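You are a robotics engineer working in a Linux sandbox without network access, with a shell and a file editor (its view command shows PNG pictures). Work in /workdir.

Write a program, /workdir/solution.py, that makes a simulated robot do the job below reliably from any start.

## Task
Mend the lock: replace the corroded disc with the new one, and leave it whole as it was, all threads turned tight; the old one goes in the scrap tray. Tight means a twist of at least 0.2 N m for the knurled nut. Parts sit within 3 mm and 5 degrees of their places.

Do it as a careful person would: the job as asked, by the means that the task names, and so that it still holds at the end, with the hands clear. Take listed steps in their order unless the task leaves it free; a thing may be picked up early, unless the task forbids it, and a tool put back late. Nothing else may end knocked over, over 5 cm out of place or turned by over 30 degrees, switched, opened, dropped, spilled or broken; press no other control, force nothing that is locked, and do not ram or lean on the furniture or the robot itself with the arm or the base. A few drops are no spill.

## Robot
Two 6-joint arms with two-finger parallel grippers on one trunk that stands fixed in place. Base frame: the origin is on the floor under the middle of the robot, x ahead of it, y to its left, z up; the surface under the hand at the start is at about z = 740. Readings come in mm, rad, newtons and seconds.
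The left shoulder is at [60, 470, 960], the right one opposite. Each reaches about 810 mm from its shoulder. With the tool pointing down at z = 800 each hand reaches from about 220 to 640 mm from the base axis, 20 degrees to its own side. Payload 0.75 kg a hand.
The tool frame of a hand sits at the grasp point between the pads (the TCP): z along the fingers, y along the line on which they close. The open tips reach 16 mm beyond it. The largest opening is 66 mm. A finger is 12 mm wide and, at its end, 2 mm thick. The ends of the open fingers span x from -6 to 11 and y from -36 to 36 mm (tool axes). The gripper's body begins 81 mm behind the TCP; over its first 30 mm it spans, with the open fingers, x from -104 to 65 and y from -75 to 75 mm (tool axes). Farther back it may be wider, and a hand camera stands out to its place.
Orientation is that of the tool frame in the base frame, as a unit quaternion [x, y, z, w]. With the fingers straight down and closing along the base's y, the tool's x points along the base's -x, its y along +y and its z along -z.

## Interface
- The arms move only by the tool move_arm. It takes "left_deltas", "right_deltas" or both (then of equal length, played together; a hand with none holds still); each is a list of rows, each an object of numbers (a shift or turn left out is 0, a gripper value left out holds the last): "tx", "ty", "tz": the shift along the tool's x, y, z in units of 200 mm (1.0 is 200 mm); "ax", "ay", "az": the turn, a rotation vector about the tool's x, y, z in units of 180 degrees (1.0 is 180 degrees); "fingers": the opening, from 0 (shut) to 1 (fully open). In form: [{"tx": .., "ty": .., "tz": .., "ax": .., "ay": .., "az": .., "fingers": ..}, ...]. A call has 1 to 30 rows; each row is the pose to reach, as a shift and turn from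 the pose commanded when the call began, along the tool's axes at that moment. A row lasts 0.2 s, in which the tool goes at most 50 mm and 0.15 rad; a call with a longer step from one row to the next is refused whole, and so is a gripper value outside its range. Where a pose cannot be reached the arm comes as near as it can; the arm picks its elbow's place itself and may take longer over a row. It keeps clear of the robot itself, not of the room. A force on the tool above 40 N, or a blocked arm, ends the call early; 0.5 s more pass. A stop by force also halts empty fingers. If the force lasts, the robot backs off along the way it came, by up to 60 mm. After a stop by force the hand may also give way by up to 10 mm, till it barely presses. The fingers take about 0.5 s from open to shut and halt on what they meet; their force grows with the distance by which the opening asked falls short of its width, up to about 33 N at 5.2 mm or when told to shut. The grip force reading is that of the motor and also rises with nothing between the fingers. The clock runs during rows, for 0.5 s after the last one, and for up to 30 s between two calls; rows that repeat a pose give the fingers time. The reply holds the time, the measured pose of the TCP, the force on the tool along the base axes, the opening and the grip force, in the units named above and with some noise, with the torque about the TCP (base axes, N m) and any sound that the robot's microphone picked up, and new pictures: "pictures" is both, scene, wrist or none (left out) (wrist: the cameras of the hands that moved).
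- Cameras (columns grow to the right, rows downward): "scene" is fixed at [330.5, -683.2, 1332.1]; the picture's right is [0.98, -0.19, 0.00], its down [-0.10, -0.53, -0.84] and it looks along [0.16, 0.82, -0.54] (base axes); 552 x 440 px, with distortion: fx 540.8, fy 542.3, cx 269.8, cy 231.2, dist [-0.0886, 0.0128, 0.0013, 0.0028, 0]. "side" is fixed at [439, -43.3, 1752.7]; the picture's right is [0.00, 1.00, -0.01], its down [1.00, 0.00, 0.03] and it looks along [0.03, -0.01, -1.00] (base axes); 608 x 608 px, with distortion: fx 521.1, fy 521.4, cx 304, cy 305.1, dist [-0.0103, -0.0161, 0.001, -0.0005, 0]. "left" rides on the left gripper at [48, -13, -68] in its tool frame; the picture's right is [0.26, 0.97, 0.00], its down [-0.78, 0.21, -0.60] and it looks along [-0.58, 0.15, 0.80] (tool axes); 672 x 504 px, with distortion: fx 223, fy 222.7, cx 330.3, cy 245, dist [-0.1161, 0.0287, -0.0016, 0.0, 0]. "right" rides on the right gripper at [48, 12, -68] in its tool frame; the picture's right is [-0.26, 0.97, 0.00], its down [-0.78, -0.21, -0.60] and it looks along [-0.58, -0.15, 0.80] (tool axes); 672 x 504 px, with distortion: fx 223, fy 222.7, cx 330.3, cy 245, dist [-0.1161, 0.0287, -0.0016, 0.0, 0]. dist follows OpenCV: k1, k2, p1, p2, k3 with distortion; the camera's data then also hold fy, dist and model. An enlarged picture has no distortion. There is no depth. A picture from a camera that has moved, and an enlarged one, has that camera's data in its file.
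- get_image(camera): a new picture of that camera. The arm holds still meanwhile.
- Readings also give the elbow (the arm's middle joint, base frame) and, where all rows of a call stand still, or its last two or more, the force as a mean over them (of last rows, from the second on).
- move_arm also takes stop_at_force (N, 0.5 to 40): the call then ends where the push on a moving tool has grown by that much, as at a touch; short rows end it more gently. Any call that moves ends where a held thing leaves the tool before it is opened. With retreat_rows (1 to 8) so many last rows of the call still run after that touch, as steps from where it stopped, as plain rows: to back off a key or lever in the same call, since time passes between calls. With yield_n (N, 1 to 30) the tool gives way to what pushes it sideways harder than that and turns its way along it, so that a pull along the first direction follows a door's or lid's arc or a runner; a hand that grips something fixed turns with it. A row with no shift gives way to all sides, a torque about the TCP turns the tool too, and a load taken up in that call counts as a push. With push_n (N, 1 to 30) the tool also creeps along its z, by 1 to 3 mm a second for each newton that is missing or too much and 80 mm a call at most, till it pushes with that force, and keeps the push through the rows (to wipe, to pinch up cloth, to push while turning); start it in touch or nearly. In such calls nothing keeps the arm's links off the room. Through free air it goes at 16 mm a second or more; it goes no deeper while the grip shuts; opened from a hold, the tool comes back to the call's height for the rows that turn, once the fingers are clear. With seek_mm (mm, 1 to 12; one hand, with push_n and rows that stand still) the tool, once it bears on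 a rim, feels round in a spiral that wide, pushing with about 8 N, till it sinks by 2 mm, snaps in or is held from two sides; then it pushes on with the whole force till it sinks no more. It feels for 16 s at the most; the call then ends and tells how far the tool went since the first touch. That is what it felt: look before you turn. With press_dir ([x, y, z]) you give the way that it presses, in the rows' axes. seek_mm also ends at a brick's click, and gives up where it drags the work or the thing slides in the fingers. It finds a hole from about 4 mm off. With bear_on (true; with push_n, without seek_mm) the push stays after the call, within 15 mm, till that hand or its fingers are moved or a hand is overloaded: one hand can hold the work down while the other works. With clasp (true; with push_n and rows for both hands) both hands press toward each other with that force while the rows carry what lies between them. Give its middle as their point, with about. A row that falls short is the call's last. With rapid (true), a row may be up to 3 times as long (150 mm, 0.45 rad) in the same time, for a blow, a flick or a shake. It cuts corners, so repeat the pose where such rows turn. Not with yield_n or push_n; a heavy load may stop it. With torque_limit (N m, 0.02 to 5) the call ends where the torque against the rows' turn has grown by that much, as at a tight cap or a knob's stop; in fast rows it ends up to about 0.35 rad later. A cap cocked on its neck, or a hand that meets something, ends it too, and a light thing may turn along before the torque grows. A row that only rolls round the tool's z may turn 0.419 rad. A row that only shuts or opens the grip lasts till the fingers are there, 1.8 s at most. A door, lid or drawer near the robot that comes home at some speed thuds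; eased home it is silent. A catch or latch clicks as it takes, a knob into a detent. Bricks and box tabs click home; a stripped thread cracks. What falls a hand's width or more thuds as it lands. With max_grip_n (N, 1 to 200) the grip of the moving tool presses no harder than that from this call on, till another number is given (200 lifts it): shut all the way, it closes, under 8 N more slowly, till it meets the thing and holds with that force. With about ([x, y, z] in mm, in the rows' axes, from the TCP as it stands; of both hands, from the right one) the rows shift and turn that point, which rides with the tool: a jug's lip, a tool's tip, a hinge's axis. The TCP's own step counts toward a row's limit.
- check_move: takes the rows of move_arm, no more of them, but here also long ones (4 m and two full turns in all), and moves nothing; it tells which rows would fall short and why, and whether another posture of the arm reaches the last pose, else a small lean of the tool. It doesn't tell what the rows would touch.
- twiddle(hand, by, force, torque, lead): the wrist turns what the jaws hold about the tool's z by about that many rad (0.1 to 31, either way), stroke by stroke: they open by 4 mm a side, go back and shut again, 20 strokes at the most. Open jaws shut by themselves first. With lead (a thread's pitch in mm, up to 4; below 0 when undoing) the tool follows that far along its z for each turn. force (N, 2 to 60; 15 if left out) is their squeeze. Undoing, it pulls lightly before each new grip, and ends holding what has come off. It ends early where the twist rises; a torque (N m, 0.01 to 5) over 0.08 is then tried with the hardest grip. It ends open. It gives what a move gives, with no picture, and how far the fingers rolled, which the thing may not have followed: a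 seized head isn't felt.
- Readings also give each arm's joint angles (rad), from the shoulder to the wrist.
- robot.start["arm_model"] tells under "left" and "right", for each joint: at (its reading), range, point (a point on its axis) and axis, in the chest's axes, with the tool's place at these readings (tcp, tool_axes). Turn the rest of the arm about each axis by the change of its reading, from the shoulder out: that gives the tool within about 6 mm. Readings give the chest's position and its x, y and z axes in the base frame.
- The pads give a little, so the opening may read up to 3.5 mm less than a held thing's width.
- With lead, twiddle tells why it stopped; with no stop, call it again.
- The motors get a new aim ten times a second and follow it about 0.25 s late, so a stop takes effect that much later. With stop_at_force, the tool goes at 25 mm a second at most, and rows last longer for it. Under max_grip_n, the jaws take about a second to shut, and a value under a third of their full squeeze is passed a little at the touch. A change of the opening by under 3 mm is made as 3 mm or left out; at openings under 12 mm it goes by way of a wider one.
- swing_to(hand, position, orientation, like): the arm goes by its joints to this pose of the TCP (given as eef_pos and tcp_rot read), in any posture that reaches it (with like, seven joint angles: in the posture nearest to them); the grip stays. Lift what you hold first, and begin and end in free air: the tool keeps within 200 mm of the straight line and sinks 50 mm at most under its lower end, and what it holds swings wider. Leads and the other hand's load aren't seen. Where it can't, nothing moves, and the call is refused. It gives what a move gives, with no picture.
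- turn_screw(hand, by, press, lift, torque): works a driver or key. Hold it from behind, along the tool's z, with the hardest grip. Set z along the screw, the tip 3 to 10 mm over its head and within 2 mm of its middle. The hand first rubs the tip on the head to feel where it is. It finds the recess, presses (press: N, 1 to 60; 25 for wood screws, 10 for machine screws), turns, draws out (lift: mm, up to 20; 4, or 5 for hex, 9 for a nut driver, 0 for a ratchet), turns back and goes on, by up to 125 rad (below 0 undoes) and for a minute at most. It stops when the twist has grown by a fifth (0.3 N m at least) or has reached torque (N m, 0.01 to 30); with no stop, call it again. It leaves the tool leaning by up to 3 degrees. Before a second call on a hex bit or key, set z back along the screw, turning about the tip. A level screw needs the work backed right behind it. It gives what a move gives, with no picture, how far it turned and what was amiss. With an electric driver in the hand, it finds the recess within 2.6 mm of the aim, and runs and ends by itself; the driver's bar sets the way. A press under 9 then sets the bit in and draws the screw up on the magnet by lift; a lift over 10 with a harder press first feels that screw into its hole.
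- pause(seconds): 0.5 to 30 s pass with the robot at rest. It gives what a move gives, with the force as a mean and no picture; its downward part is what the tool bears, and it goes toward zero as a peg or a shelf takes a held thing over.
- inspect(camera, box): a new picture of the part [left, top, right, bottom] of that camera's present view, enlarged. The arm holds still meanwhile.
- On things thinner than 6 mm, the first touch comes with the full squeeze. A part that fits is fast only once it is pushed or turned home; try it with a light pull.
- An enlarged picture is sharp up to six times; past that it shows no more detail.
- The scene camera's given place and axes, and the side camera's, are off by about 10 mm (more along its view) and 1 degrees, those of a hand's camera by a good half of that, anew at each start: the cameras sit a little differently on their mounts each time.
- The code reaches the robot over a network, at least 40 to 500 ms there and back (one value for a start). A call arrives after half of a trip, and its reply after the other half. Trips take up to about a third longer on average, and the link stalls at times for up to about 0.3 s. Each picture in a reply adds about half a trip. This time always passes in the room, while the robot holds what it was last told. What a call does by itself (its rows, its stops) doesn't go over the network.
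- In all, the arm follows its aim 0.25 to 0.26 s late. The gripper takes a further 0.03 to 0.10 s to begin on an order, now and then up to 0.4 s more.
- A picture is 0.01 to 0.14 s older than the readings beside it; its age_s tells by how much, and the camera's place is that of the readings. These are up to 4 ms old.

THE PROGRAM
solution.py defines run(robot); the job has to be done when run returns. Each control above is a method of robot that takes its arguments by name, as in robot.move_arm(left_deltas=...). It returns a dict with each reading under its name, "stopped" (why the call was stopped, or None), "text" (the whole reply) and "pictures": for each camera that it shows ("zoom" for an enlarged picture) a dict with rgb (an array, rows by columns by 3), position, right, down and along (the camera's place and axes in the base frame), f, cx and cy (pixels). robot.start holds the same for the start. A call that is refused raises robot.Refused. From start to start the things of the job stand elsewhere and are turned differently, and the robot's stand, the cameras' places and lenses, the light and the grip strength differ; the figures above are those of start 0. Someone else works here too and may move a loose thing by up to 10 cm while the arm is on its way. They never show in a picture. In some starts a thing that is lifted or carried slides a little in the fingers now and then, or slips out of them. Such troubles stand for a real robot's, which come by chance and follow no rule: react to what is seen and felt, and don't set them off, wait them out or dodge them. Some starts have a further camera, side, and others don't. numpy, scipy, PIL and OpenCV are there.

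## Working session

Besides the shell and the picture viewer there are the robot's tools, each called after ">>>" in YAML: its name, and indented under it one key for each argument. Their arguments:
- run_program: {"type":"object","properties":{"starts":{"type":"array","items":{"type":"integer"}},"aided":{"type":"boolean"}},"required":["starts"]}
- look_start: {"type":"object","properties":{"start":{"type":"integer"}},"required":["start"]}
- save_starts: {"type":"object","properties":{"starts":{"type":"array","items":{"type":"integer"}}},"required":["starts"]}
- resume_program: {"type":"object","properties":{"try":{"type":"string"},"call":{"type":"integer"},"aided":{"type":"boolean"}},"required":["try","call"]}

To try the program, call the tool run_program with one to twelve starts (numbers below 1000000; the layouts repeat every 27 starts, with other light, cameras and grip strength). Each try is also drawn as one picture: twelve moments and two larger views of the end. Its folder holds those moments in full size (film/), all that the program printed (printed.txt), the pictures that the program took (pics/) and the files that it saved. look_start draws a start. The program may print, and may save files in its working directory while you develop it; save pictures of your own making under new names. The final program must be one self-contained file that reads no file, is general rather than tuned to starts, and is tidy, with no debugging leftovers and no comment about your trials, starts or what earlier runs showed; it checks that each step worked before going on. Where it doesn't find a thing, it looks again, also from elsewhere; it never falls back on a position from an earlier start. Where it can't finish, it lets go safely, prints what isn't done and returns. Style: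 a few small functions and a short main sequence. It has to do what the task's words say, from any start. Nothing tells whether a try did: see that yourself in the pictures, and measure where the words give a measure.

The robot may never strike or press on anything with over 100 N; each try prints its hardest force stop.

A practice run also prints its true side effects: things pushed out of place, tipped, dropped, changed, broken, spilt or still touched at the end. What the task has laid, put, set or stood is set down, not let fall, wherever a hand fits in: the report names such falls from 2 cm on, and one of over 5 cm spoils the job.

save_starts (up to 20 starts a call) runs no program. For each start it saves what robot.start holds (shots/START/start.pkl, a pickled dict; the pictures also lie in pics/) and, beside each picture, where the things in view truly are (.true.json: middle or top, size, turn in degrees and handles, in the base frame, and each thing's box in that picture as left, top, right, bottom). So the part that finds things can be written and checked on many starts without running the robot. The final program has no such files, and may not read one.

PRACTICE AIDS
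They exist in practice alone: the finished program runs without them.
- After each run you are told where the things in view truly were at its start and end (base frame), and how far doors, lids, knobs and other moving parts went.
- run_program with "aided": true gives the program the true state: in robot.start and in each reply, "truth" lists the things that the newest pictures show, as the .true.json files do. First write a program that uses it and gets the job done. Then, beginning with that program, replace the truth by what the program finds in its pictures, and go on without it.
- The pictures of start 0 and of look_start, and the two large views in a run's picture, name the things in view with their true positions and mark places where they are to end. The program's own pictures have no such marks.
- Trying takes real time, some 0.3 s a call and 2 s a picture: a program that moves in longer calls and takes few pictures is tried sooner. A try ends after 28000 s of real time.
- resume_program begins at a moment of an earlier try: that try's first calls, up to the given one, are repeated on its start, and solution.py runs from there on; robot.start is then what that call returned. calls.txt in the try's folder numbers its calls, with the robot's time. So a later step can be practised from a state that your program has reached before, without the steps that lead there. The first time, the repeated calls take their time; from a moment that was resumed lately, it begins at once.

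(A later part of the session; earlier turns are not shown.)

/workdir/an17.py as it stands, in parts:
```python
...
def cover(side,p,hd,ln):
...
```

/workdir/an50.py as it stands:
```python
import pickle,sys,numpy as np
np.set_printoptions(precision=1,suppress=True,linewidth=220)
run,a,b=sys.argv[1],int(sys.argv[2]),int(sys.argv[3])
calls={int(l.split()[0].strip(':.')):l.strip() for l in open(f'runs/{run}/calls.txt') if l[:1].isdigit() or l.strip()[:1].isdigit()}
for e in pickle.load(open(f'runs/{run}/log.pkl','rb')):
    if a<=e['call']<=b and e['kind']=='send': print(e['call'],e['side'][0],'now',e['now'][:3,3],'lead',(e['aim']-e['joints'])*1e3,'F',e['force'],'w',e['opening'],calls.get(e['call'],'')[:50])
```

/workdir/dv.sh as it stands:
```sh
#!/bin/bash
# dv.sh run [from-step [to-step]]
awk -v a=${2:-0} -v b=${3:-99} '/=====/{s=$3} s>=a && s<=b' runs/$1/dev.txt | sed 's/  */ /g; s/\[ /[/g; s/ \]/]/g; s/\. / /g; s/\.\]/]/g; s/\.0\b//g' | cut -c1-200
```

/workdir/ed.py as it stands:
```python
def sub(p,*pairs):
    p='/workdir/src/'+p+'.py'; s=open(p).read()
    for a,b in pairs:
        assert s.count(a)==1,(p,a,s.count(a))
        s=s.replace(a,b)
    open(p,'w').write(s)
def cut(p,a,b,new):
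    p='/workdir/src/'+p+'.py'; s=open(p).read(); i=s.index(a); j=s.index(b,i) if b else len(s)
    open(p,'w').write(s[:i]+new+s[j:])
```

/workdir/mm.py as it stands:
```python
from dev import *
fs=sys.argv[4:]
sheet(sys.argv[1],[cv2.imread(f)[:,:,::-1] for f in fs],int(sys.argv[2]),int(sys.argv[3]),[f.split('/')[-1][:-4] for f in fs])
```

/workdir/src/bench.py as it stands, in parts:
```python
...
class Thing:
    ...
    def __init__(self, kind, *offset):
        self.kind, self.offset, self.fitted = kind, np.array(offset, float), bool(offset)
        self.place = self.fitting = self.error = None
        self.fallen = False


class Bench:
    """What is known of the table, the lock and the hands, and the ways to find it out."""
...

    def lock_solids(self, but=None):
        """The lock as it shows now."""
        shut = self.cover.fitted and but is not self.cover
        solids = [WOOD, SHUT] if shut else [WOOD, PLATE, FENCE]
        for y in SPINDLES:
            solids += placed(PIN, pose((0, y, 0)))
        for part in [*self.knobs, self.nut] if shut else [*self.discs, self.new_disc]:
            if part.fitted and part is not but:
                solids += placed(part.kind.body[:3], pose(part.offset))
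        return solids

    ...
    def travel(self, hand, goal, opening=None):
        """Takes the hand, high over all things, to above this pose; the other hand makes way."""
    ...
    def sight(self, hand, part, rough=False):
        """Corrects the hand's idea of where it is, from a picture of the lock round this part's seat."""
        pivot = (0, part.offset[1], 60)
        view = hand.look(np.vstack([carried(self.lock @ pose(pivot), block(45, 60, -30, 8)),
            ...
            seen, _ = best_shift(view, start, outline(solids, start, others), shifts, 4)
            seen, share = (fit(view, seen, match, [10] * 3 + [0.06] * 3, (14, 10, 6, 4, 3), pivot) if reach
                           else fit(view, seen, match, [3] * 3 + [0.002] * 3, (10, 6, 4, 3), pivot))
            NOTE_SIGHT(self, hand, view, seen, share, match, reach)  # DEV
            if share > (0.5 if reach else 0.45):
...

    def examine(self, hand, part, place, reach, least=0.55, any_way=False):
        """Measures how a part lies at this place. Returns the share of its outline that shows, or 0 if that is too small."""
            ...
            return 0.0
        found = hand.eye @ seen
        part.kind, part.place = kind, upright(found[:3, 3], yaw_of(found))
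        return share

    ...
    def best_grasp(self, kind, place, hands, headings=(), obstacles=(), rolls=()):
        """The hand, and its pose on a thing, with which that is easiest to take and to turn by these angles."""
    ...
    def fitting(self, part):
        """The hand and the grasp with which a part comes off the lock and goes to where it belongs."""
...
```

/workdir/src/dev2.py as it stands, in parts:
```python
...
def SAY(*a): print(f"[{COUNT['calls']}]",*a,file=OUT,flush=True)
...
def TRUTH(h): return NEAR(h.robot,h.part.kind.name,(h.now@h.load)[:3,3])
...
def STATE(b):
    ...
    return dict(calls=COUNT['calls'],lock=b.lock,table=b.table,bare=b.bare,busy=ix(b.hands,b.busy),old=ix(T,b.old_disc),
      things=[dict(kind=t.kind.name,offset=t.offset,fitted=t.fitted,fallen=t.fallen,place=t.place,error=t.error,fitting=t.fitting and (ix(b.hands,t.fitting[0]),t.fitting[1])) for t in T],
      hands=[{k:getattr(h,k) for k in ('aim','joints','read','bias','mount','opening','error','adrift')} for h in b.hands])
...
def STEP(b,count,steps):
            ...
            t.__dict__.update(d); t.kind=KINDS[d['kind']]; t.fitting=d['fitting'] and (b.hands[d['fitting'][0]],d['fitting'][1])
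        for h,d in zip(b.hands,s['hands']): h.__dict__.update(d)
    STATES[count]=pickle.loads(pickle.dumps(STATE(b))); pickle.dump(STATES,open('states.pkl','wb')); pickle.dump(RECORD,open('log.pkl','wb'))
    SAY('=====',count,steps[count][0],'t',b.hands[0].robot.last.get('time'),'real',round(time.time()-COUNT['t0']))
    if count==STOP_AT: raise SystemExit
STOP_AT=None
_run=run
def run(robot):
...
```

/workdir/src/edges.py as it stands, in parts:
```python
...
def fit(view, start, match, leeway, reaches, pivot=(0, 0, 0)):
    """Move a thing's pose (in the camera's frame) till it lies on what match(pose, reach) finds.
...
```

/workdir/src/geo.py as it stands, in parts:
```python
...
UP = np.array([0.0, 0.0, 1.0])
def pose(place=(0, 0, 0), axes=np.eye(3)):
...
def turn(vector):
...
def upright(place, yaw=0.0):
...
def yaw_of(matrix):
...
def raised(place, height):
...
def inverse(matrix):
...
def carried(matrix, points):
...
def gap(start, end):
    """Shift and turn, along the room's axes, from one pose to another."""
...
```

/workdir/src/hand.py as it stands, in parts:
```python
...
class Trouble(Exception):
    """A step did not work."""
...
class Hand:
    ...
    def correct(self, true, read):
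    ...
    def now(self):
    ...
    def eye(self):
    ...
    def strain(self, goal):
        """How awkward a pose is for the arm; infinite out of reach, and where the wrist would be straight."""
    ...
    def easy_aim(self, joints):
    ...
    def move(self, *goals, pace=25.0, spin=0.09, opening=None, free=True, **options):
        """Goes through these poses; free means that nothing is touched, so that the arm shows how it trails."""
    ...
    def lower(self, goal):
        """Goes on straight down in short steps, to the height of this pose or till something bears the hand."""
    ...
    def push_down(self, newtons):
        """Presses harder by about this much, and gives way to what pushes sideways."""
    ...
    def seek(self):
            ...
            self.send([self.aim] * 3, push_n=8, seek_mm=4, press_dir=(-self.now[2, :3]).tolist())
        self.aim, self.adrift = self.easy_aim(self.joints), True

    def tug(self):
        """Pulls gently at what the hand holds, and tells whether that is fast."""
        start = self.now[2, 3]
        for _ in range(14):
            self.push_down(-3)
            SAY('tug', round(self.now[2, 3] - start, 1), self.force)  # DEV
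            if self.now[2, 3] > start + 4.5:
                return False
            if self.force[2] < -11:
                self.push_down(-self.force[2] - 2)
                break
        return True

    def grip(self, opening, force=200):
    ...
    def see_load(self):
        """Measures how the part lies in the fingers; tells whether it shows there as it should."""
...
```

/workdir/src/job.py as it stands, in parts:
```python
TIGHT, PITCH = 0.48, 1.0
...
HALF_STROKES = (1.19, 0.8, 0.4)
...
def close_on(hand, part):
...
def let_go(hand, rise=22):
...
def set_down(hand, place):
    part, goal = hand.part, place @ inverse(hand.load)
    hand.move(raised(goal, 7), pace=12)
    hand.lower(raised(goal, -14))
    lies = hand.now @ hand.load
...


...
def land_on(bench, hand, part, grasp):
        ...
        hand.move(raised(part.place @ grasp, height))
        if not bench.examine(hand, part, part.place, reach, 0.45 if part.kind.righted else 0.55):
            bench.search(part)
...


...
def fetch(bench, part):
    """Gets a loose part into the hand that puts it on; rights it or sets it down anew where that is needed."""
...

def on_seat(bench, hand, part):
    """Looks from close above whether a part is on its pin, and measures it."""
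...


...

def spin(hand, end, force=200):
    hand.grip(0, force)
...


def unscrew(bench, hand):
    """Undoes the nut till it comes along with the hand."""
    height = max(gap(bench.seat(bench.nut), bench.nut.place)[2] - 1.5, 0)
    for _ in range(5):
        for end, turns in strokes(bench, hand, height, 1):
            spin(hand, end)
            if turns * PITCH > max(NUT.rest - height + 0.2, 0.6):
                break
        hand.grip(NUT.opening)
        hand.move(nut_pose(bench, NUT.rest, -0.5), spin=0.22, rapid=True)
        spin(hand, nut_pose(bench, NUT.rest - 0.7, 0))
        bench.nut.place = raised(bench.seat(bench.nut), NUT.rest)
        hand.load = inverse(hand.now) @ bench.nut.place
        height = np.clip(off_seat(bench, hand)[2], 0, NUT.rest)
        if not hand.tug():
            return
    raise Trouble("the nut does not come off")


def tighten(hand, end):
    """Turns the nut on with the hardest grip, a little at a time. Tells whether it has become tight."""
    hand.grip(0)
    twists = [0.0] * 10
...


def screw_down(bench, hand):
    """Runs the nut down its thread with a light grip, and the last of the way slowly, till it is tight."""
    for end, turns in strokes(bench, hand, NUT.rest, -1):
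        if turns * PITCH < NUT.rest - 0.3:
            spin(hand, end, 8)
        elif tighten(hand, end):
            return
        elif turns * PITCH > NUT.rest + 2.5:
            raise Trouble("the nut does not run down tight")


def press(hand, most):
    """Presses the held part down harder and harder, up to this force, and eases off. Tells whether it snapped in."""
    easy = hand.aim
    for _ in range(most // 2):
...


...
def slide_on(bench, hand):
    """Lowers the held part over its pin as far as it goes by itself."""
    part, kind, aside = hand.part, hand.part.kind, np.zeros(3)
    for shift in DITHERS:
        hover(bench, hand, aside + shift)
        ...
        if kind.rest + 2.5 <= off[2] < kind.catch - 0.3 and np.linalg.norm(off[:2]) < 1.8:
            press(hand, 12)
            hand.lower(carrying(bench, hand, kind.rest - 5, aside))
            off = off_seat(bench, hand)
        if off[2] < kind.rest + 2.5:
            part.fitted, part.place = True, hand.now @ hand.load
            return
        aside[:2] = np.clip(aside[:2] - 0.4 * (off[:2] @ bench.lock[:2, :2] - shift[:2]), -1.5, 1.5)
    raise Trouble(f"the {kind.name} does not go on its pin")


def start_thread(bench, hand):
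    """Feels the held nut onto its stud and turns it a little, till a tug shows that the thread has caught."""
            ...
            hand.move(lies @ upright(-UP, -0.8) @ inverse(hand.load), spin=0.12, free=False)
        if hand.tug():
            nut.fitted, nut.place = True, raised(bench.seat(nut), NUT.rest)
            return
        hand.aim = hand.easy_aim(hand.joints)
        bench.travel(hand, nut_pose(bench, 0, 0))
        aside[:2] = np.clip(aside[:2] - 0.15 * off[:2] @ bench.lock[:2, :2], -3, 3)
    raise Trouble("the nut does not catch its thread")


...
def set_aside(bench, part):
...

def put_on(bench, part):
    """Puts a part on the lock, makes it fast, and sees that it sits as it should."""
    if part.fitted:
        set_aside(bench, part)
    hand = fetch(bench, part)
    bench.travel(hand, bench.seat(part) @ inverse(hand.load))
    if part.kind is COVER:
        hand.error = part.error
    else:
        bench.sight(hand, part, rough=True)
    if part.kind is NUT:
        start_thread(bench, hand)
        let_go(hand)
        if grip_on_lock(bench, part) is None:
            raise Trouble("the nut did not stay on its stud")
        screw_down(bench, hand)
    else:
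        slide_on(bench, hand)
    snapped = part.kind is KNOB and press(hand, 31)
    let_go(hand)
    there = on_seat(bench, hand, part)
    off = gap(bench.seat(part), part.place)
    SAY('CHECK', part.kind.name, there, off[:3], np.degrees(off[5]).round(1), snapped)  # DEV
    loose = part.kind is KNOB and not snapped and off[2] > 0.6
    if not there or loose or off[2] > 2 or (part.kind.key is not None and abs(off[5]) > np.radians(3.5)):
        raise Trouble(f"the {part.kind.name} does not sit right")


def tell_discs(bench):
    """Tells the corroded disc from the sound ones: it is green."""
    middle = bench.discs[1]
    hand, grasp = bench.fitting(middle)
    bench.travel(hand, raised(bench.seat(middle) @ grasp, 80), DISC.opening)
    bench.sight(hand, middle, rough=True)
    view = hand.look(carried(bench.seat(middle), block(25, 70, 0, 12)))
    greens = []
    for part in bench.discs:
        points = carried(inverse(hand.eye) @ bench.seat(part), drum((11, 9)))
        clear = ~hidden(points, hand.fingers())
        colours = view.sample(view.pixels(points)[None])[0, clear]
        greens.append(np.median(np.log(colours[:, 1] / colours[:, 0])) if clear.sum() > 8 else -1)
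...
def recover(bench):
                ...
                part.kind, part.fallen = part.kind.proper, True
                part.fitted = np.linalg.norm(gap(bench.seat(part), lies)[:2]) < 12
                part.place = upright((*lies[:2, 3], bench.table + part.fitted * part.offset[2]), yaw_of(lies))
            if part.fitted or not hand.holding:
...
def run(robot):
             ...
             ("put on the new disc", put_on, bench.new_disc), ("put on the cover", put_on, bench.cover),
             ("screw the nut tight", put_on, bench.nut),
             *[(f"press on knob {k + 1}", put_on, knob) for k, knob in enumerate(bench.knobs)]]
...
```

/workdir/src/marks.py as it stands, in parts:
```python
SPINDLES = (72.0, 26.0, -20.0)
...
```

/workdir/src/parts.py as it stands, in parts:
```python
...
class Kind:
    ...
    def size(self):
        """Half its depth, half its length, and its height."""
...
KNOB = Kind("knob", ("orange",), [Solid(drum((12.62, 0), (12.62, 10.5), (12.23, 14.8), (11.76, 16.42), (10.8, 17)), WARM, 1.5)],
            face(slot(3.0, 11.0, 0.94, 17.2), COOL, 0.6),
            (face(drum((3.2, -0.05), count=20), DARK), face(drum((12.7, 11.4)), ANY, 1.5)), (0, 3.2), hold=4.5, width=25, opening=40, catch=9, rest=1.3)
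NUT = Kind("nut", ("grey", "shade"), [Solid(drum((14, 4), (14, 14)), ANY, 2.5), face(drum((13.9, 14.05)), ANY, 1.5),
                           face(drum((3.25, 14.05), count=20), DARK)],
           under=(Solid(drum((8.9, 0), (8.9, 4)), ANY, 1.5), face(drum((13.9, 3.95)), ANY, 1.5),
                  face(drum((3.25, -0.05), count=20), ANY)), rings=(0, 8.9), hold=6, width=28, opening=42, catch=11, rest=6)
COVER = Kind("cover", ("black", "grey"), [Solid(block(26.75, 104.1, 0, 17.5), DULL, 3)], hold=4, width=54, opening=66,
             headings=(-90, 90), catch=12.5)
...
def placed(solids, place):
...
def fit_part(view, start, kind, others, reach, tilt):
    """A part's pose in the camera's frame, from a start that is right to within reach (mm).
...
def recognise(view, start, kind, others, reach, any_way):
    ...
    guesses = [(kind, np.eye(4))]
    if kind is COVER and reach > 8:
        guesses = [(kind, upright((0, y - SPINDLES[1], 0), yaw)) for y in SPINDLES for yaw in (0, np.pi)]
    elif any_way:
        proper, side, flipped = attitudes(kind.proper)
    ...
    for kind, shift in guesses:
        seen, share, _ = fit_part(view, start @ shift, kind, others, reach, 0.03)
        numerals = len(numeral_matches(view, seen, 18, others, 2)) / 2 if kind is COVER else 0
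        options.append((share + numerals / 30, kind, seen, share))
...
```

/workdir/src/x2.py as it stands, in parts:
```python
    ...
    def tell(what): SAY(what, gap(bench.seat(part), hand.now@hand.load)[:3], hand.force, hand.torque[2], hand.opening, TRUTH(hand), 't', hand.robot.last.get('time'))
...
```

```bash
cd /workdir && ./dv.sh 036_start319 6 6 | head -30 | cut -c1-190; ./dv.sh 036_start303 11 11 | grep -B8 -m1 TROUBLE | cut -c1-150;  python3 an50.py 036_start306 403 409; python3 an50.py 036_start306 803 809
```

```text
[197] ===== 6 take off the cover t 392.4 real 392
[197] grasp cover left 1.9 -91 0.3
[203] sight l 12 0.93 [-0.7 0.2 -1.9] [-0.4 -0.8 -0]
[205] sight l 0 0.92 [-0.4 -0.3 -0.1] [0 -0.1 -0.1]
[206] examine cover up 1 [-0 0 0.1] [-0 0.2 0] at [464.3 24.2 773.8] -0.9 T[467 22 781] z772 y-90 t0
[208] sight l 0 0.89 [-0.2 0.2 -0.1] [0 -0.1 -0.1]
[209] landed [-0.4 0.6 -0.7]
[212] !! left t 419.1 [464.2 27.6 873.6] F [-1.9 1.8 -1.3] w 0 stopped in row 7 (left hand): the held thing left the tool; the commanded pose is now the measured one []
[212] TROUBLE the left arm was stopped: stopped in row 7 (left hand): the held thing left the tool; the commanded pose is now the measured one
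[218] sight l 12 0.33 [1.4 -3.6 -10] [0.6 5.7 0.2]
[218] sight l 24 0.63 [-21.3 2.7 -0.4] [0.2 -4.6 0.2]
[220] sight l 0 0.32 [0.9 -0.7 0.3] [-0 -0 -0]
[220] sight l 12 0.68 [-0.8 1.7 -0.1] [-0.9 -9.3 -0.2]
[221] examine cover up 0.58 [-1.1 0.3 2.7] [-1 5.5 -0.3] at [463.2 24.5 776.3] -1.3 T[485 21 787] z768 y-90 t24
[221] TROUBLE the left arm does not reach [464 24 781]
[228] sight l 12 0.45 [-3 9.9 -6.4] [0.3 0.7 0.6]
[228] sight l 24 0.44 [-11.5 7.2 -7.4] [0.6 -3.7 0.6]
[228] TROUBLE the lock does not look as it should
[235] sight l 12 0.46 [-6.1 9.9 -6.4] [0.1 0.7 0.6]
[235] sight l 24 0.44 [-16.4 13.9 3.9] [2 -3.3 0.8]
[235] TROUBLE the lock does not look as it should
[242] sight l 12 0.46 [-6.4 9.8 -5.9] [0.3 0.7 0.6]
[242] sight l 24 0.47 [-9.2 11.4 -3.4] [0.5 -0.5 0.7]
[242] TROUBLE the lock does not look as it should
[249] sight l 12 0.47 [-6 9.7 -5.8] [0.3 0.7 0.6]
[249] sight l 24 0.46 [-24.9 6.8 9.9] [-3.8 -6.3 0.1]
[249] TROUBLE the lock does not look as it should
[255] END real 464
[378] !! left t 669.4 [465.8 -4.1 804.9] F [-4.9 5 4.7] w 25 stopped in row 3 (left hand): it sank and bears again, or is held from two sides; the com
[378] sought [1.7 -1.6 6] [-4.9 5 4.7] T[467 -2 803] z796 y61 t0
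[380] tug -0 [-4.1 3.8 -2.8]
[381] tug 0.2 [5.8 -3.5 -5.3]
[382] tug 0.3 [-4.1 2.9 -10.6]
[383] tug 0.4 [-3.9 3 -14.3]
[391] sight l 12 0.49 [0.1 -0 0.1] [-0 0.3 -0.1]
[391] sight l 24 0.49 [0.1 -0 0.1] [-0 0.3 -0.1]
[391] TROUBLE the lock does not look as it should
403 r now [466.7 -50.  804. ] lead [ -1.7  -8.2 -11.9  -1.3   2.6   1. ] F [-5.7 -6.2  0.3] w 42.0 403 762.3 s move_arm
404 r now [467.5 -50.6 804.1] lead [ -0.9  -6.6 -14.6   0.8   5.7   0.1] F [-6.2 -5.8  0.6] w 25.5 404 764.6 s move_arm
405 r now [466.4 -50.7 801.8] lead [  1.   -9.7 -12.5  -2.1   2.    5. ] F [-6.2 -7.8  0.5] w 25.5 405 767.9 s move_arm
406 r now [466.7 -50.3 801.7] lead [  0.9 -12.6  -7.2  -2.2  -0.5   3.4] F [-1.1 -1.4  1.4] w 41.6 406 769.4 s move_arm
407 r now [467. -50. 804.] lead [ -2.9  -8.3 -10.3   3.5   2.1  -7.5] F [-6.3 -5.9  0.8] w 41.6 407 772.9 s move_arm
408 r now [467.4 -50.2 804.3] lead [-2.2 -8.7 -8.5  3.5  0.7 -7. ] F [-5.8 -6.   0.6] w 25.5 408 775.4 s move_arm
409 r now [466.8 -49.6 803.6] lead [  8.   14.1 -48.9 -24.3  42.6 188.8] F [-3.7 -3.3  0. ] w 0.0 409 779.4 s move_arm
803 l now [467.9  48.6 793.8] lead [-3.7 15.7  5.2 -0.5  3.1 -0.8] F [ 0.6 -1.  16.9] w 23.4 803 1512.1 s move_arm
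804 l now [468.1  48.7 793.7] lead [-3.8 27.9 12.1  1.4  1.5 -0.4] F [ 2.3 -2.1 22.1] w 23.4 804 1513.1 s move_arm
805 l now [468.1  48.7 793.7] lead [-4.1 40.2 15.7  0.9 -0.4 -0.5] F [-2.   0.8 23.5] w 23.4 805 1514.2 s move_arm
806 l now [468.   48.6 793.5] lead [-0.9 54.1 23.6 -4.3  1.6  5.9] F [ 0.7 -1.1 25.4] w 23.4 806 1515.3 s move_arm
807 l now [467.9  48.7 792.3] lead [-0.8 68.  22.8 -3.6  8.4  1.1] F [ 4.9 -6.8 27.8] w 23.4 807 1516.4 s move_arm
808 l now [468.1  48.9 790.5] lead [ 1.  74.9 22.3 -0.9  4.7  2.2] F [-4.1  4.  29.9] w 23.1 808 1517.4 s move_arm
809 l now [467.8  48.8 790.6] lead [ 0.9 92.2 31.1 -1.8 10.9  6.5] F [-3.2  1.6  2.5] w 23.1 809 1519.0 s move_arm
```

```bash
cd /workdir && python3 - <<'E'
import glob,re
for r in sorted(glob.glob('runs/0[23]*')):
    if r[5:8] not in('027','028','030','033','036'): continue
    step=0
    for l in open(r+'/dev.txt'):
        if '=====' in l: step=int(l.split()[2])
        if '!!' in l and 'left the tool' in l: print(r[5:8],r[-3:],step,re.sub(' +',' ',l[l.find('[',3):l.find(' F ')]),end=' | ')
E
echo; python3 mm.py v/a.png 2 800 runs/036_start319/d0218_*.jpg runs/036_start319/film/$(ls runs/036_start319/film | tail -1); ls runs/036_start319/film; grep -h "snap" runs/036_*/dev.txt | grep "!!" | sed 's/.*F \[//; s/\].*//' | awk '{printf "%s ",$3}'; ./dv.sh 036_start306 13 13 | grep -B12 -m1 TROUBLE | cut -c1-120
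```

```text
028 212 11 [465.9 0.1 794.8] | 028 212 11 [382.2 191. 837.2] | 028 213 11 [477.8 -71.5 795.7] | 028 215 5 [468. -51.7 835. ] | 028 217 9 [265.4 -30.8 769.9] | 030 227 11 [468.3 -52.4 801.8] | 030 231 5 [ 314. -238.1 817. ] | 030 231 9 [ 543.5 -143.5 769.4] | 033 253 5 [ 366.8 -178.9 758.8] | 033 256 9 [ 445.3 -194.2 829.5] | 033 262 9 [ 615.4 -210. 771.4] | 036 302 6 [464.3 19.2 807.2] | 036 302 8 [462.9 46. 808.3] | 036 306 11 [466.8 -49.6 803.6] | 036 309 11 [465.4 -52.5 832.4] | 036 319 6 [464.2 27.6 873.6] | 036 329 11 [ 327.4 -228. 770.8] | 036 340 5 [ 344.2 -211. 834.9] | 036 340 5 [ 364.1 -181.6 783.7] | 036 340 11 [471.4 -47.8 807.4] | 
00_0s.png
01_27s.png
02_52s.png
03_76s.png
04_102s.png
05_132s.png
06_156s.png
07_198s.png
08_250s.png
09_320s.png
10_394s.png
11_471s.png
20.3 15.2 16.5 14.9 21.2 16.3 19.7 16.9 11.5 13. 14.3 25.1 19.2 17.5 14.7 13. 17.8 16.3 19. 25.3 24.9 17. 19.6 17.1 14.4 13.4 19.1 25.2 26.4 24.9 [797] press [1.8 -0.9 14.7] True
[800] sight l 0 0.76 [0.3 0.5 -0.3] [0 0.1 0.1]
[801] load knob 0.98 0.88 [-0.1 0.1 0.4] [-0.4 -0.6 0.8] w 23.4
[801] off seat [-0 0.5 -1] [-0.5 -0.3 1.3] [1.5 -0.8 6.5] T[467 49 799] z790 y-89 t2
[802] press [0.4 0.7 9.1] False
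[803] press [0.6 -1 16.9] False
[804] press [2.3 -2.1 22.1] False
[805] press [-2 0.8 23.5] False
[806] press [0.7 -1.1 25.4] False
[807] press [4.9 -6.8 27.8] False
[808] press [-4.1 4 29.9] False
[809] !! left t 1519 [467.8 48.8 790.6] F [-3.2 1.6 2.5] w 23.1 stopped in row 2 (left hand): the force on the tool pass
[809] TROUBLE the left arm was stopped: stopped in row 2 (left hand): the force on the tool passed its limit at 41 N (th
```

View /workdir/v/a.png

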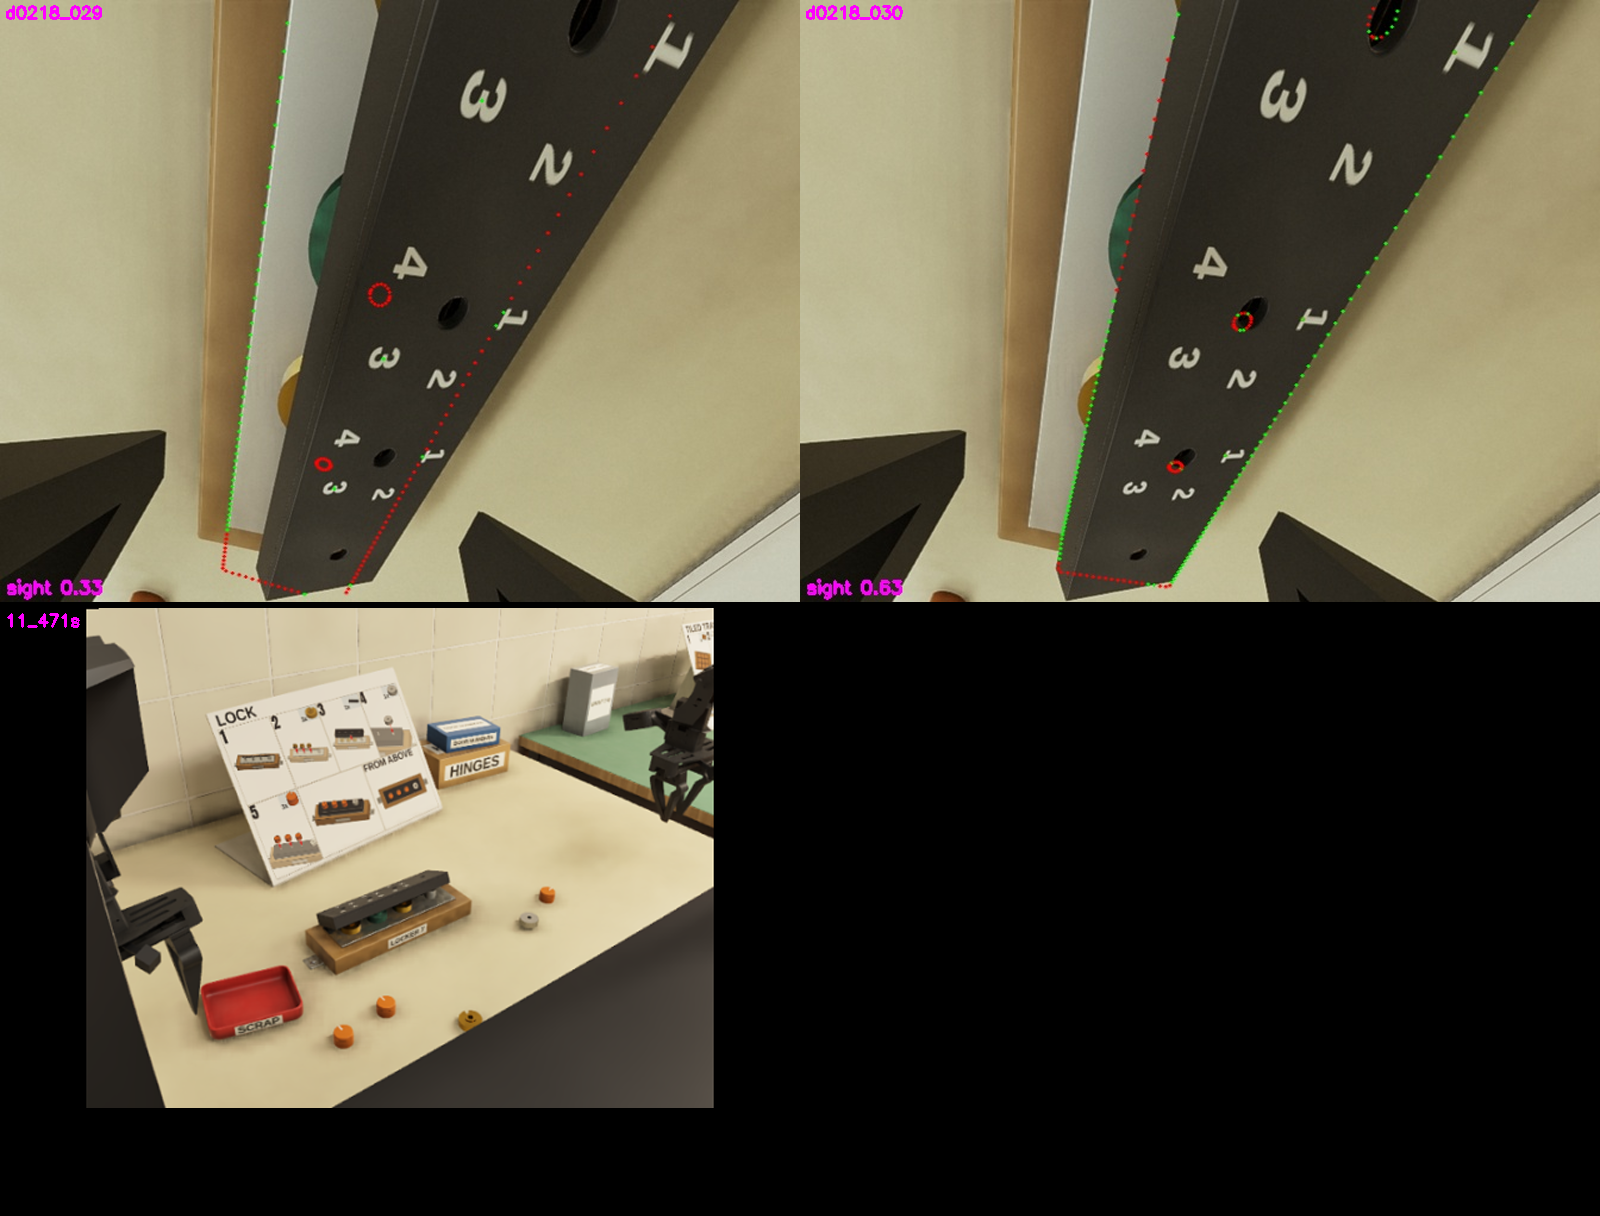

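```bash
cd /workdir && python3 - <<'E'
from ed import *
sub('hand',("""        self.aim, self.adrift = self.easy_aim(self.joints), True

    def tug(self):
        \"\"\"Pulls gently at what the hand holds, and tells whether that is fast.\"\"\"
        start = self.now[2, 3]
        for _ in range(14):
            self.push_down(-3)
            SAY('tug', round(self.now[2, 3] - start, 1), self.force)  # DEV
            if self.now[2, 3] > start + 4.5:
                return False
            if self.force[2] < -11:
                self.push_down(-self.force[2] - 2)
                break
        return True
""","""        self.relax()
        self.aim, self.adrift = self.easy_aim(self.joints), True

    def relax(self):
        \"\"\"Gives way till the hand barely pushes or pulls.\"\"\"
        for _ in range(8):
            if np.linalg.norm(self.force) < 8:
                break
            self.push_down(np.clip(2 - self.force[2], -8, 8))

    def tug(self):
        \"\"\"Pulls gently at what the hand holds, and tells whether that is fast.\"\"\"
        start = self.now[2, 3]
        for _ in range(14):
            self.push_down(-3)
            SAY('tug', round(self.now[2, 3] - start, 1), self.force)  # DEV
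            if self.now[2, 3] > start + 4.5:
                return False
            if self.force[2] < -11:
                break
        self.relax()
        return True
"""))
sub('bench',("""        self.fallen = False

""","""        self.fallen = False
        self.lift = 0.0     # how far it is unscrewed

"""),
("""    def lock_solids(self, but=None):""","""    def on_pin(self, part):
        return raised(self.seat(part), np.clip(part.lift, 0, NUT.rest))

    def lock_solids(self, but=None):"""),
("placed(part.kind.body[:3], pose(part.offset))","placed(part.kind.body[:3], pose(part.offset + UP * np.clip(part.lift, 0, NUT.rest)))"),
("""            seen, share = (fit(view, seen, match, [10] * 3 + [0.06] * 3, (14, 10, 6, 4, 3), pivot) if reach
                           else fit(view, seen, match, [3] * 3 + [0.002] * 3, (10, 6, 4, 3), pivot))
""","""            leeway = [10 if reach else 3] * 3 + [0.06 if rough else 0.002] * 3
            seen, share = fit(view, seen, match, leeway, (14, 10, 6, 4, 3)[reach == 0:], pivot)
"""),
("""        found = hand.eye @ seen
        part.kind, part.place = kind, upright(found[:3, 3], yaw_of(found))
""","""        found, middle = hand.eye @ seen, UP * kind.size[2] / 2
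        part.kind, part.place = kind, upright(carried(found, middle) - middle, yaw_of(found))
        if found[2, 2] < 0.98:
            part.place = raised(part.place, -3)
"""))
sub('parts',("""    if kind is COVER and reach > 8:
        guesses = [(kind, upright((0, y - SPINDLES[1], 0), yaw)) for y in SPINDLES for yaw in (0, np.pi)]
""","""    if kind is COVER:
        ends = [upright((0, y - SPINDLES[1], 0), yaw) for y in SPINDLES for yaw in (0, np.pi)] if reach > 8 else [np.eye(4)]
        middle = pose(UP * kind.size[2] / 2)
        guesses = [(kind, end @ middle @ pose(axes=turn([0, roll, 0])) @ inverse(middle))
                   for end in ends for roll in ((0, -0.2, 0.2, -0.4, 0.4) if any_way else [0])]
"""),
("""        seen, share, _ = fit_part(view, start @ shift, kind, others, reach, 0.03)
""","""        seen, share, _ = fit_part(view, start @ shift, kind, others, reach, 0.1 if kind is COVER and any_way else 0.03)
"""))
cut('job','def on_seat','def spin','''def come_over(bench, hand, part, goal, opening=None):
    """Takes the hand to above this pose at a part's seat, and gets its bearings from the lock.

    From over the nut too little of the lock shows, so there the hand first looks from over the nearest spindle.
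    """
    if part is bench.nut:
        seat = bench.seat(bench.knobs[-1])
        come_over(bench, hand, bench.knobs[-1], seat @ bench.best_grasp(KNOB, seat, [hand])[1], opening)
    bench.travel(hand, goal, opening)
    if part is not bench.nut:
        bench.sight(hand, part, rough=True)


def go_by_nut(bench, hand, seen):
    """Takes the nut, whose place on its stud is known, as the hand's landmark."""
    bench.nut.place = bench.on_pin(bench.nut)
    hand.correct(pose(gap(seen, bench.nut.place)[:3]) @ hand.now, hand.read)


def on_seat(bench, hand, part):
    """Looks at a part on its pin from close above. Returns how far it is from its place, or None if it is not there."""
    if part is not bench.nut:
        bench.sight(hand, part)
    place = bench.on_pin(part)
    part.place = place @ upright((0, 0, 0), gap(place, part.place)[5])
    found, off = bench.examine(hand, part, part.place, 7), gap(place, part.place)
    if not found or np.linalg.norm(off[:2]) > (7 if part is bench.nut else 4):
        return None
    if part is bench.nut:
        go_by_nut(bench, hand, part.place)
    return off


def grip_on_lock(bench, part):
    """Takes hold of a part on its pin. Returns the hand, or None where the part is not there."""
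    hand, grasp = bench.fitting(part)
    goal = bench.on_pin(part) @ grasp
    come_over(bench, hand, part, goal, part.kind.opening)
    hand.move(raised(goal, 24), pace=12)
    if on_seat(bench, hand, part) is None:
        part.fitted, part.fallen = False, True
        return None
    goal = raised(goal, max(0, gap(bench.on_pin(part), part.place)[2]))
    for attempt in range(3):
        if attempt:
            hand.move(raised(goal, 24), pace=8, free=False)
        hand.move(raised(goal, 1), pace=7)
        (on_seat if part is bench.nut else Bench.sight)(bench, hand, part)
        if np.linalg.norm(gap(hand.now, goal)[:2]) < 2.2 and hand.now[2, 3] > goal[2, 3] - 3:
            break
    hand.lower(goal)
    SAY('landed', gap(goal, hand.now)[:3])  # DEV
    part.error, part.fallen = hand.error, False
    close_on(hand, part)
    return hand


def off_seat(bench, hand):
    """How far the held part is from its seat, as seen. The cover hides the lock, so there the joints tell."""
    if hand.part.kind is not COVER:
        bench.sight(hand, hand.part)
    if not hand.see_load():
        raise Trouble(f"the {hand.part.kind.name} does not lie in the fingers as it should")
    off = gap(bench.seat(hand.part), hand.now @ hand.load)
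    SAY('off seat', off[:3], np.degrees(off[3:]), hand.force, TRUTH(hand))  # DEV
    return off


def nut_pose(bench, roll):
    return bench.on_pin(bench.nut) @ upright((0, 0, 0), roll) @ bench.fitting(bench.nut)[1]


def strokes(bench, hand, way):
    """Sets the open fingers round the nut again and again, and gives the pose to turn it to."""
    for half in HALF_STROKES:
        if np.isfinite([hand.strain(nut_pose(bench, roll)) for roll in (-half, half)]).all():
            break
    else:
        raise Trouble("the hand can't turn the nut")
    aside = np.zeros(3)
    while True:
        hand.grip(NUT.opening)
        hand.move(nut_pose(bench, -way * half), spin=0.22, rapid=True)
        bench.nut.lift += way * half / np.pi * PITCH
        end = pose(aside) @ nut_pose(bench, way * half)
        yield raised(end, -0.7)
        aside = np.clip(aside + 0.5 * gap(end, hand.now)[:3], -5, 5)
        SAY('stroke', round(bench.nut.lift, 1), gap(end, hand.now)[:3], aside, hand.opening, hand.torque[2], TRUTH(hand))  # DEV


''')
cut('job','def unscrew','def tighten','''def unscrew(bench, hand):
    """Undoes the nut till it comes along with the hand."""
    nut = bench.nut
    for _ in range(6):
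        for end in strokes(bench, hand, 1):
            spin(hand, end)
            if nut.lift > NUT.rest + 0.2:
                break
        hand.grip(NUT.opening)
        hand.move(nut_pose(bench, -0.5), spin=0.22, rapid=True)
        spin(hand, raised(nut_pose(bench, 0), -0.7))
        hand.load = inverse(hand.now) @ bench.on_pin(nut)
        if hand.see_load():
            go_by_nut(bench, hand, hand.now @ hand.load)
        nut.lift = NUT.rest
        if not hand.tug():
            return
        nut.lift -= 0.5
    raise Trouble("the nut does not come off")


''')
cut('job','def screw_down','def press','''def screw_down(bench, hand):
    """Runs the nut down its thread with a light grip, and the last of the way slowly, till it is tight."""
    for end in strokes(bench, hand, -1):
        if bench.nut.lift > 0.15:
            spin(hand, end, 8)
        elif tighten(hand, end):
            bench.nut.lift = 0.0
            return
        elif bench.nut.lift < -2.5:
            bench.nut.lift = 0.0
            raise Trouble("the nut does not run down tight")


''')
sub('job',("""    \"\"\"Lowers the held part over its pin as far as it goes by itself.\"\"\"
    part, kind, aside = hand.part, hand.part.kind, np.zeros(3)
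""","""    \"\"\"Lowers the held part over its pin as far as it goes easily. Tells whether it has snapped home already.\"\"\"
    part, kind, aside, snapped = hand.part, hand.part.kind, np.zeros(3), False
"""),("            press(hand, 12)\n","            snapped = press(hand, 12)\n"),
("""            part.fitted, part.place = True, hand.now @ hand.load
            return
""","""            part.fitted, part.place = True, hand.now @ hand.load
            return snapped
"""),
("""        if hand.tug():
            nut.fitted, nut.place = True, raised(bench.seat(nut), NUT.rest)
            return
        hand.aim = hand.easy_aim(hand.joints)
        bench.travel(hand, nut_pose(bench, 0, 0))
""","""        nut.fitted = hand.tug()
        hand.aim = hand.easy_aim(hand.joints)
        if nut.fitted:
            nut.lift, nut.place = NUT.rest - 0.8 / (2 * np.pi) * PITCH, bench.on_pin(nut)
            return
        bench.travel(hand, nut_pose(bench, 0))
"""),
("""    hand.move(raised(goal, 7), pace=12)
    hand.lower(raised(goal, -14))""","""    hand.move(raised(goal, 18 if part.fallen else 7), pace=12)
    hand.lower(raised(goal, -14))"""),
("""        if not bench.examine(hand, part, part.place, reach, 0.45 if part.kind.righted else 0.55):""",
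"""        askew = part.fallen and part is bench.cover
        if not bench.examine(hand, part, part.place, reach, 0.45 if part.kind.righted else 0.55, askew):"""),
("""                part.fitted = np.linalg.norm(gap(bench.seat(part), lies)[:2]) < 12
""","""                part.fitted = part is not bench.cover and np.linalg.norm(gap(bench.seat(part), lies)[:2]) < 12
"""),
("""("screw the nut tight", put_on, bench.nut),""","""("screw the nut tight", screw_on),"""))
cut('job','def put_on','def tell_discs','''def put_on(bench, part):
    """Puts a disc, the cover or a knob on the lock, presses a knob home, and sees that the part sits as it should."""
    if part.fitted:
        set_aside(bench, part)
    hand = fetch(bench, part)
    goal = bench.seat(part) @ inverse(hand.load)
    if part is bench.cover:
        bench.travel(hand, goal)
        hand.error = part.error
    else:
        come_over(bench, hand, part, goal)
    home = slide_on(bench, hand) or part.kind is not KNOB or press(hand, 30)
    let_go(hand)
    off = on_seat(bench, hand, part)
    SAY('CHECK', part.kind.name, off is not None, *([] if off is None else [off[:3], np.degrees(off[5]).round(1)]), home)  # DEV
    if off is None or off[2] > (2 if home else 0.6) or abs(off[5]) > np.radians(3.5):
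        raise Trouble(f"the {part.kind.name} does not sit right")


def screw_on(bench):
    """Starts the nut on its stud, turns it tight, and sees that it is down on the cover."""
    nut = bench.nut
    if not nut.fitted:
        hand = fetch(bench, nut)
        come_over(bench, hand, nut, bench.seat(nut) @ inverse(hand.load))
        start_thread(bench, hand)
        let_go(hand)
    hand = grip_on_lock(bench, nut)
    if hand is None:
        raise Trouble("the nut is not on its stud")
    screw_down(bench, hand)
    let_go(hand)
    off = on_seat(bench, hand, nut)
    SAY('CHECK', 'nut', off is not None, *([] if off is None else [off[:3], 0]), True)  # DEV
    if off is None or off[2] > 2.5:
        set_aside(bench, nut)
        raise Trouble("the nut does not come down on the cover")


''')
sub('dev2',("fallen=t.fallen,","fallen=t.fallen,lift=t.lift,"),("        for h,d in zip(b.hands,s['hands']): h.__dict__.update(d)\n","        for h,d in zip(b.hands,s['hands']): h.__dict__.update(d)\n        if not b.nut.fitted: b.nut.lift=6.0\n        PATCH(b)\n"),("STOP_AT=None\n","STOP_AT=None; PATCH=lambda b:None\n"))
E
cat src/chart.py | sed -n 1,85p; grep -n "def carried" -A4 src/geo.py; grep -n "def yaw_of" -A3 src/geo.py
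```

```text
CELL = 2.0
CELLS = np.stack(np.meshgrid(np.arange(196, 760, CELL), np.arange(-600, 600, CELL), indexing="ij"), -1)
UNSEEN = -1
BARE = ("table", "shade")


def colour_number(name):
    return list(TINTS).index(name)


def chart(view, eye, others, height):
    """The name of the colour, by number, that a picture shows at this height in each cell."""
    points = carried(inverse(eye), np.dstack([CELLS, np.broadcast_to(height, CELLS.shape[:2])]))
    spots = view.pixels(points)
    shown = view.shows(spots, 4) & (spots[..., 1] < 0.7 * view.size[1]) & (points[..., 2] > 20)
    shown[shown] = ~hidden(points[shown], others)
    colours = np.log(view.sample(spots, view.rgb)[shown] + 8.0)
    lit = colours[:, 1] >= np.percentile(colours[:, 1], 30)
    tints = (colours - np.median(colours[lit], axis=0)) @ np.array([[1, 0, 0], [-1, 1, 1], [0, -1, 0]])
    apart = [np.linalg.norm((tints[:, None] - some) / (0.1, 0.14, 0.35), axis=2).min(1) for some in TINTS.values()]
    names = np.full(shown.shape, UNSEEN)
    names[shown] = np.argmin(apart, axis=0)
    return names


def votes(charts, *colours):
    """For each cell: 1 where the charts show one of these colours, -1 where another, 0 where none shows it."""
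    charts = np.array(charts)
    seen = (charts != UNSEEN).sum(0)
    alike = np.isin(charts, [colour_number(name) for name in colours]).sum(0)
    return ((2 * alike - seen) / np.maximum(seen, 1)).astype(np.float32)


def footprint(kind, yaw, margin):
    """The cells that a thing covers, with a margin, round the middle of a square."""
    half = int(np.linalg.norm(kind.size[:2]) / CELL) + 25
    corners = (kind.body[0].corners @ turn(UP * yaw).T)[:, 1::-1] / CELL + half
    outside = np.ones((2 * half + 1,) * 2, np.uint8)
    cv2.fillConvexPoly(outside, cv2.convexHull(corners.round().astype(np.int32)), 0)
    return (cv2.distanceTransform(outside, cv2.DIST_L2, 5) * CELL <= margin).astype(np.float32)


def likeness(names, kind, ground, weight):
    """For each cell: how well a thing there explains a chart, with this weight on the ground round it; and its yaw."""
    alike, bare = votes([names], *kind.colours), votes([names], *set(ground) - set(kind.colours))
    yaws = np.radians(np.arange(-90, 90, 4)) if kind.oblong else np.zeros(1)
    merits = []
    for yaw in yaws:
        inside, ring = footprint(kind, yaw, 0), footprint(kind, yaw, 16) - footprint(kind, yaw, 6)
        merits.append((1 - weight) * cv2.filter2D(alike, -1, inside / inside.sum(), borderType=cv2.BORDER_CONSTANT)
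                      + weight * cv2.filter2D(bare, -1, ring / ring.sum(), borderType=cv2.BORDER_CONSTANT))
    return np.max(merits, 0), yaws[np.argmax(merits, 0)]


def distances(place):
    return np.linalg.norm(CELLS - place[:2, 3], axis=2)


def covered(solids):
    """The cells over which these solids stand."""
    cells = np.zeros(CELLS.shape[:2], np.uint8)
    for solid in solids:
        corners = (solid.corners[:, :2] - CELLS[0, 0])[:, ::-1] / CELL
        cv2.fillConvexPoly(cells, cv2.convexHull(corners.round().astype(np.int32)), 1)
    return cells > 0


def knob_rows(names, table):
    """Poses that the lock could have, by three orange knobs in a row on this chart."""
    orange = np.isin(names, [colour_number("orange"), colour_number("brass")]).astype(np.uint8)
    _, _, stats, middles = cv2.connectedComponentsWithStats(orange)
    knobs = middles[(stats[:, 4] * CELL ** 2 > 200) & (stats[:, 4] * CELL ** 2 < 1300), ::-1] * CELL + CELLS[0, 0]
    for first, middle, last in itertools.permutations(knobs, 3):
        along = first - last
        if np.linalg.norm(first + last - 2 * middle) < 12 and abs(np.linalg.norm(along) - np.ptp(SPINDLES)) < 12:
            yield upright((*middle, table), np.arctan2(-along[0], along[1])) @ pose((0, -SPINDLES[1], 0))


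def levelled(points, places):
    """The upright pose that best carries these points onto those places."""
    a, b = points - points.mean(0), places - places.mean(0)
    yaw = np.arctan2(np.cross(a, b)[:, 2].sum(), (a * b)[:, :2].sum())
    return upright(places.mean(0) - turn(UP * yaw) @ points.mean(0), yaw)
48:def carried(matrix, points):
49-    return np.asarray(points, float) @ matrix[:3, :3].T + matrix[:3, 3]
50-
51-
52-def gap(start, end):
28:def yaw_of(matrix):
29-    return np.arctan2(matrix[1, 0], matrix[0, 0])
30-
31-
```

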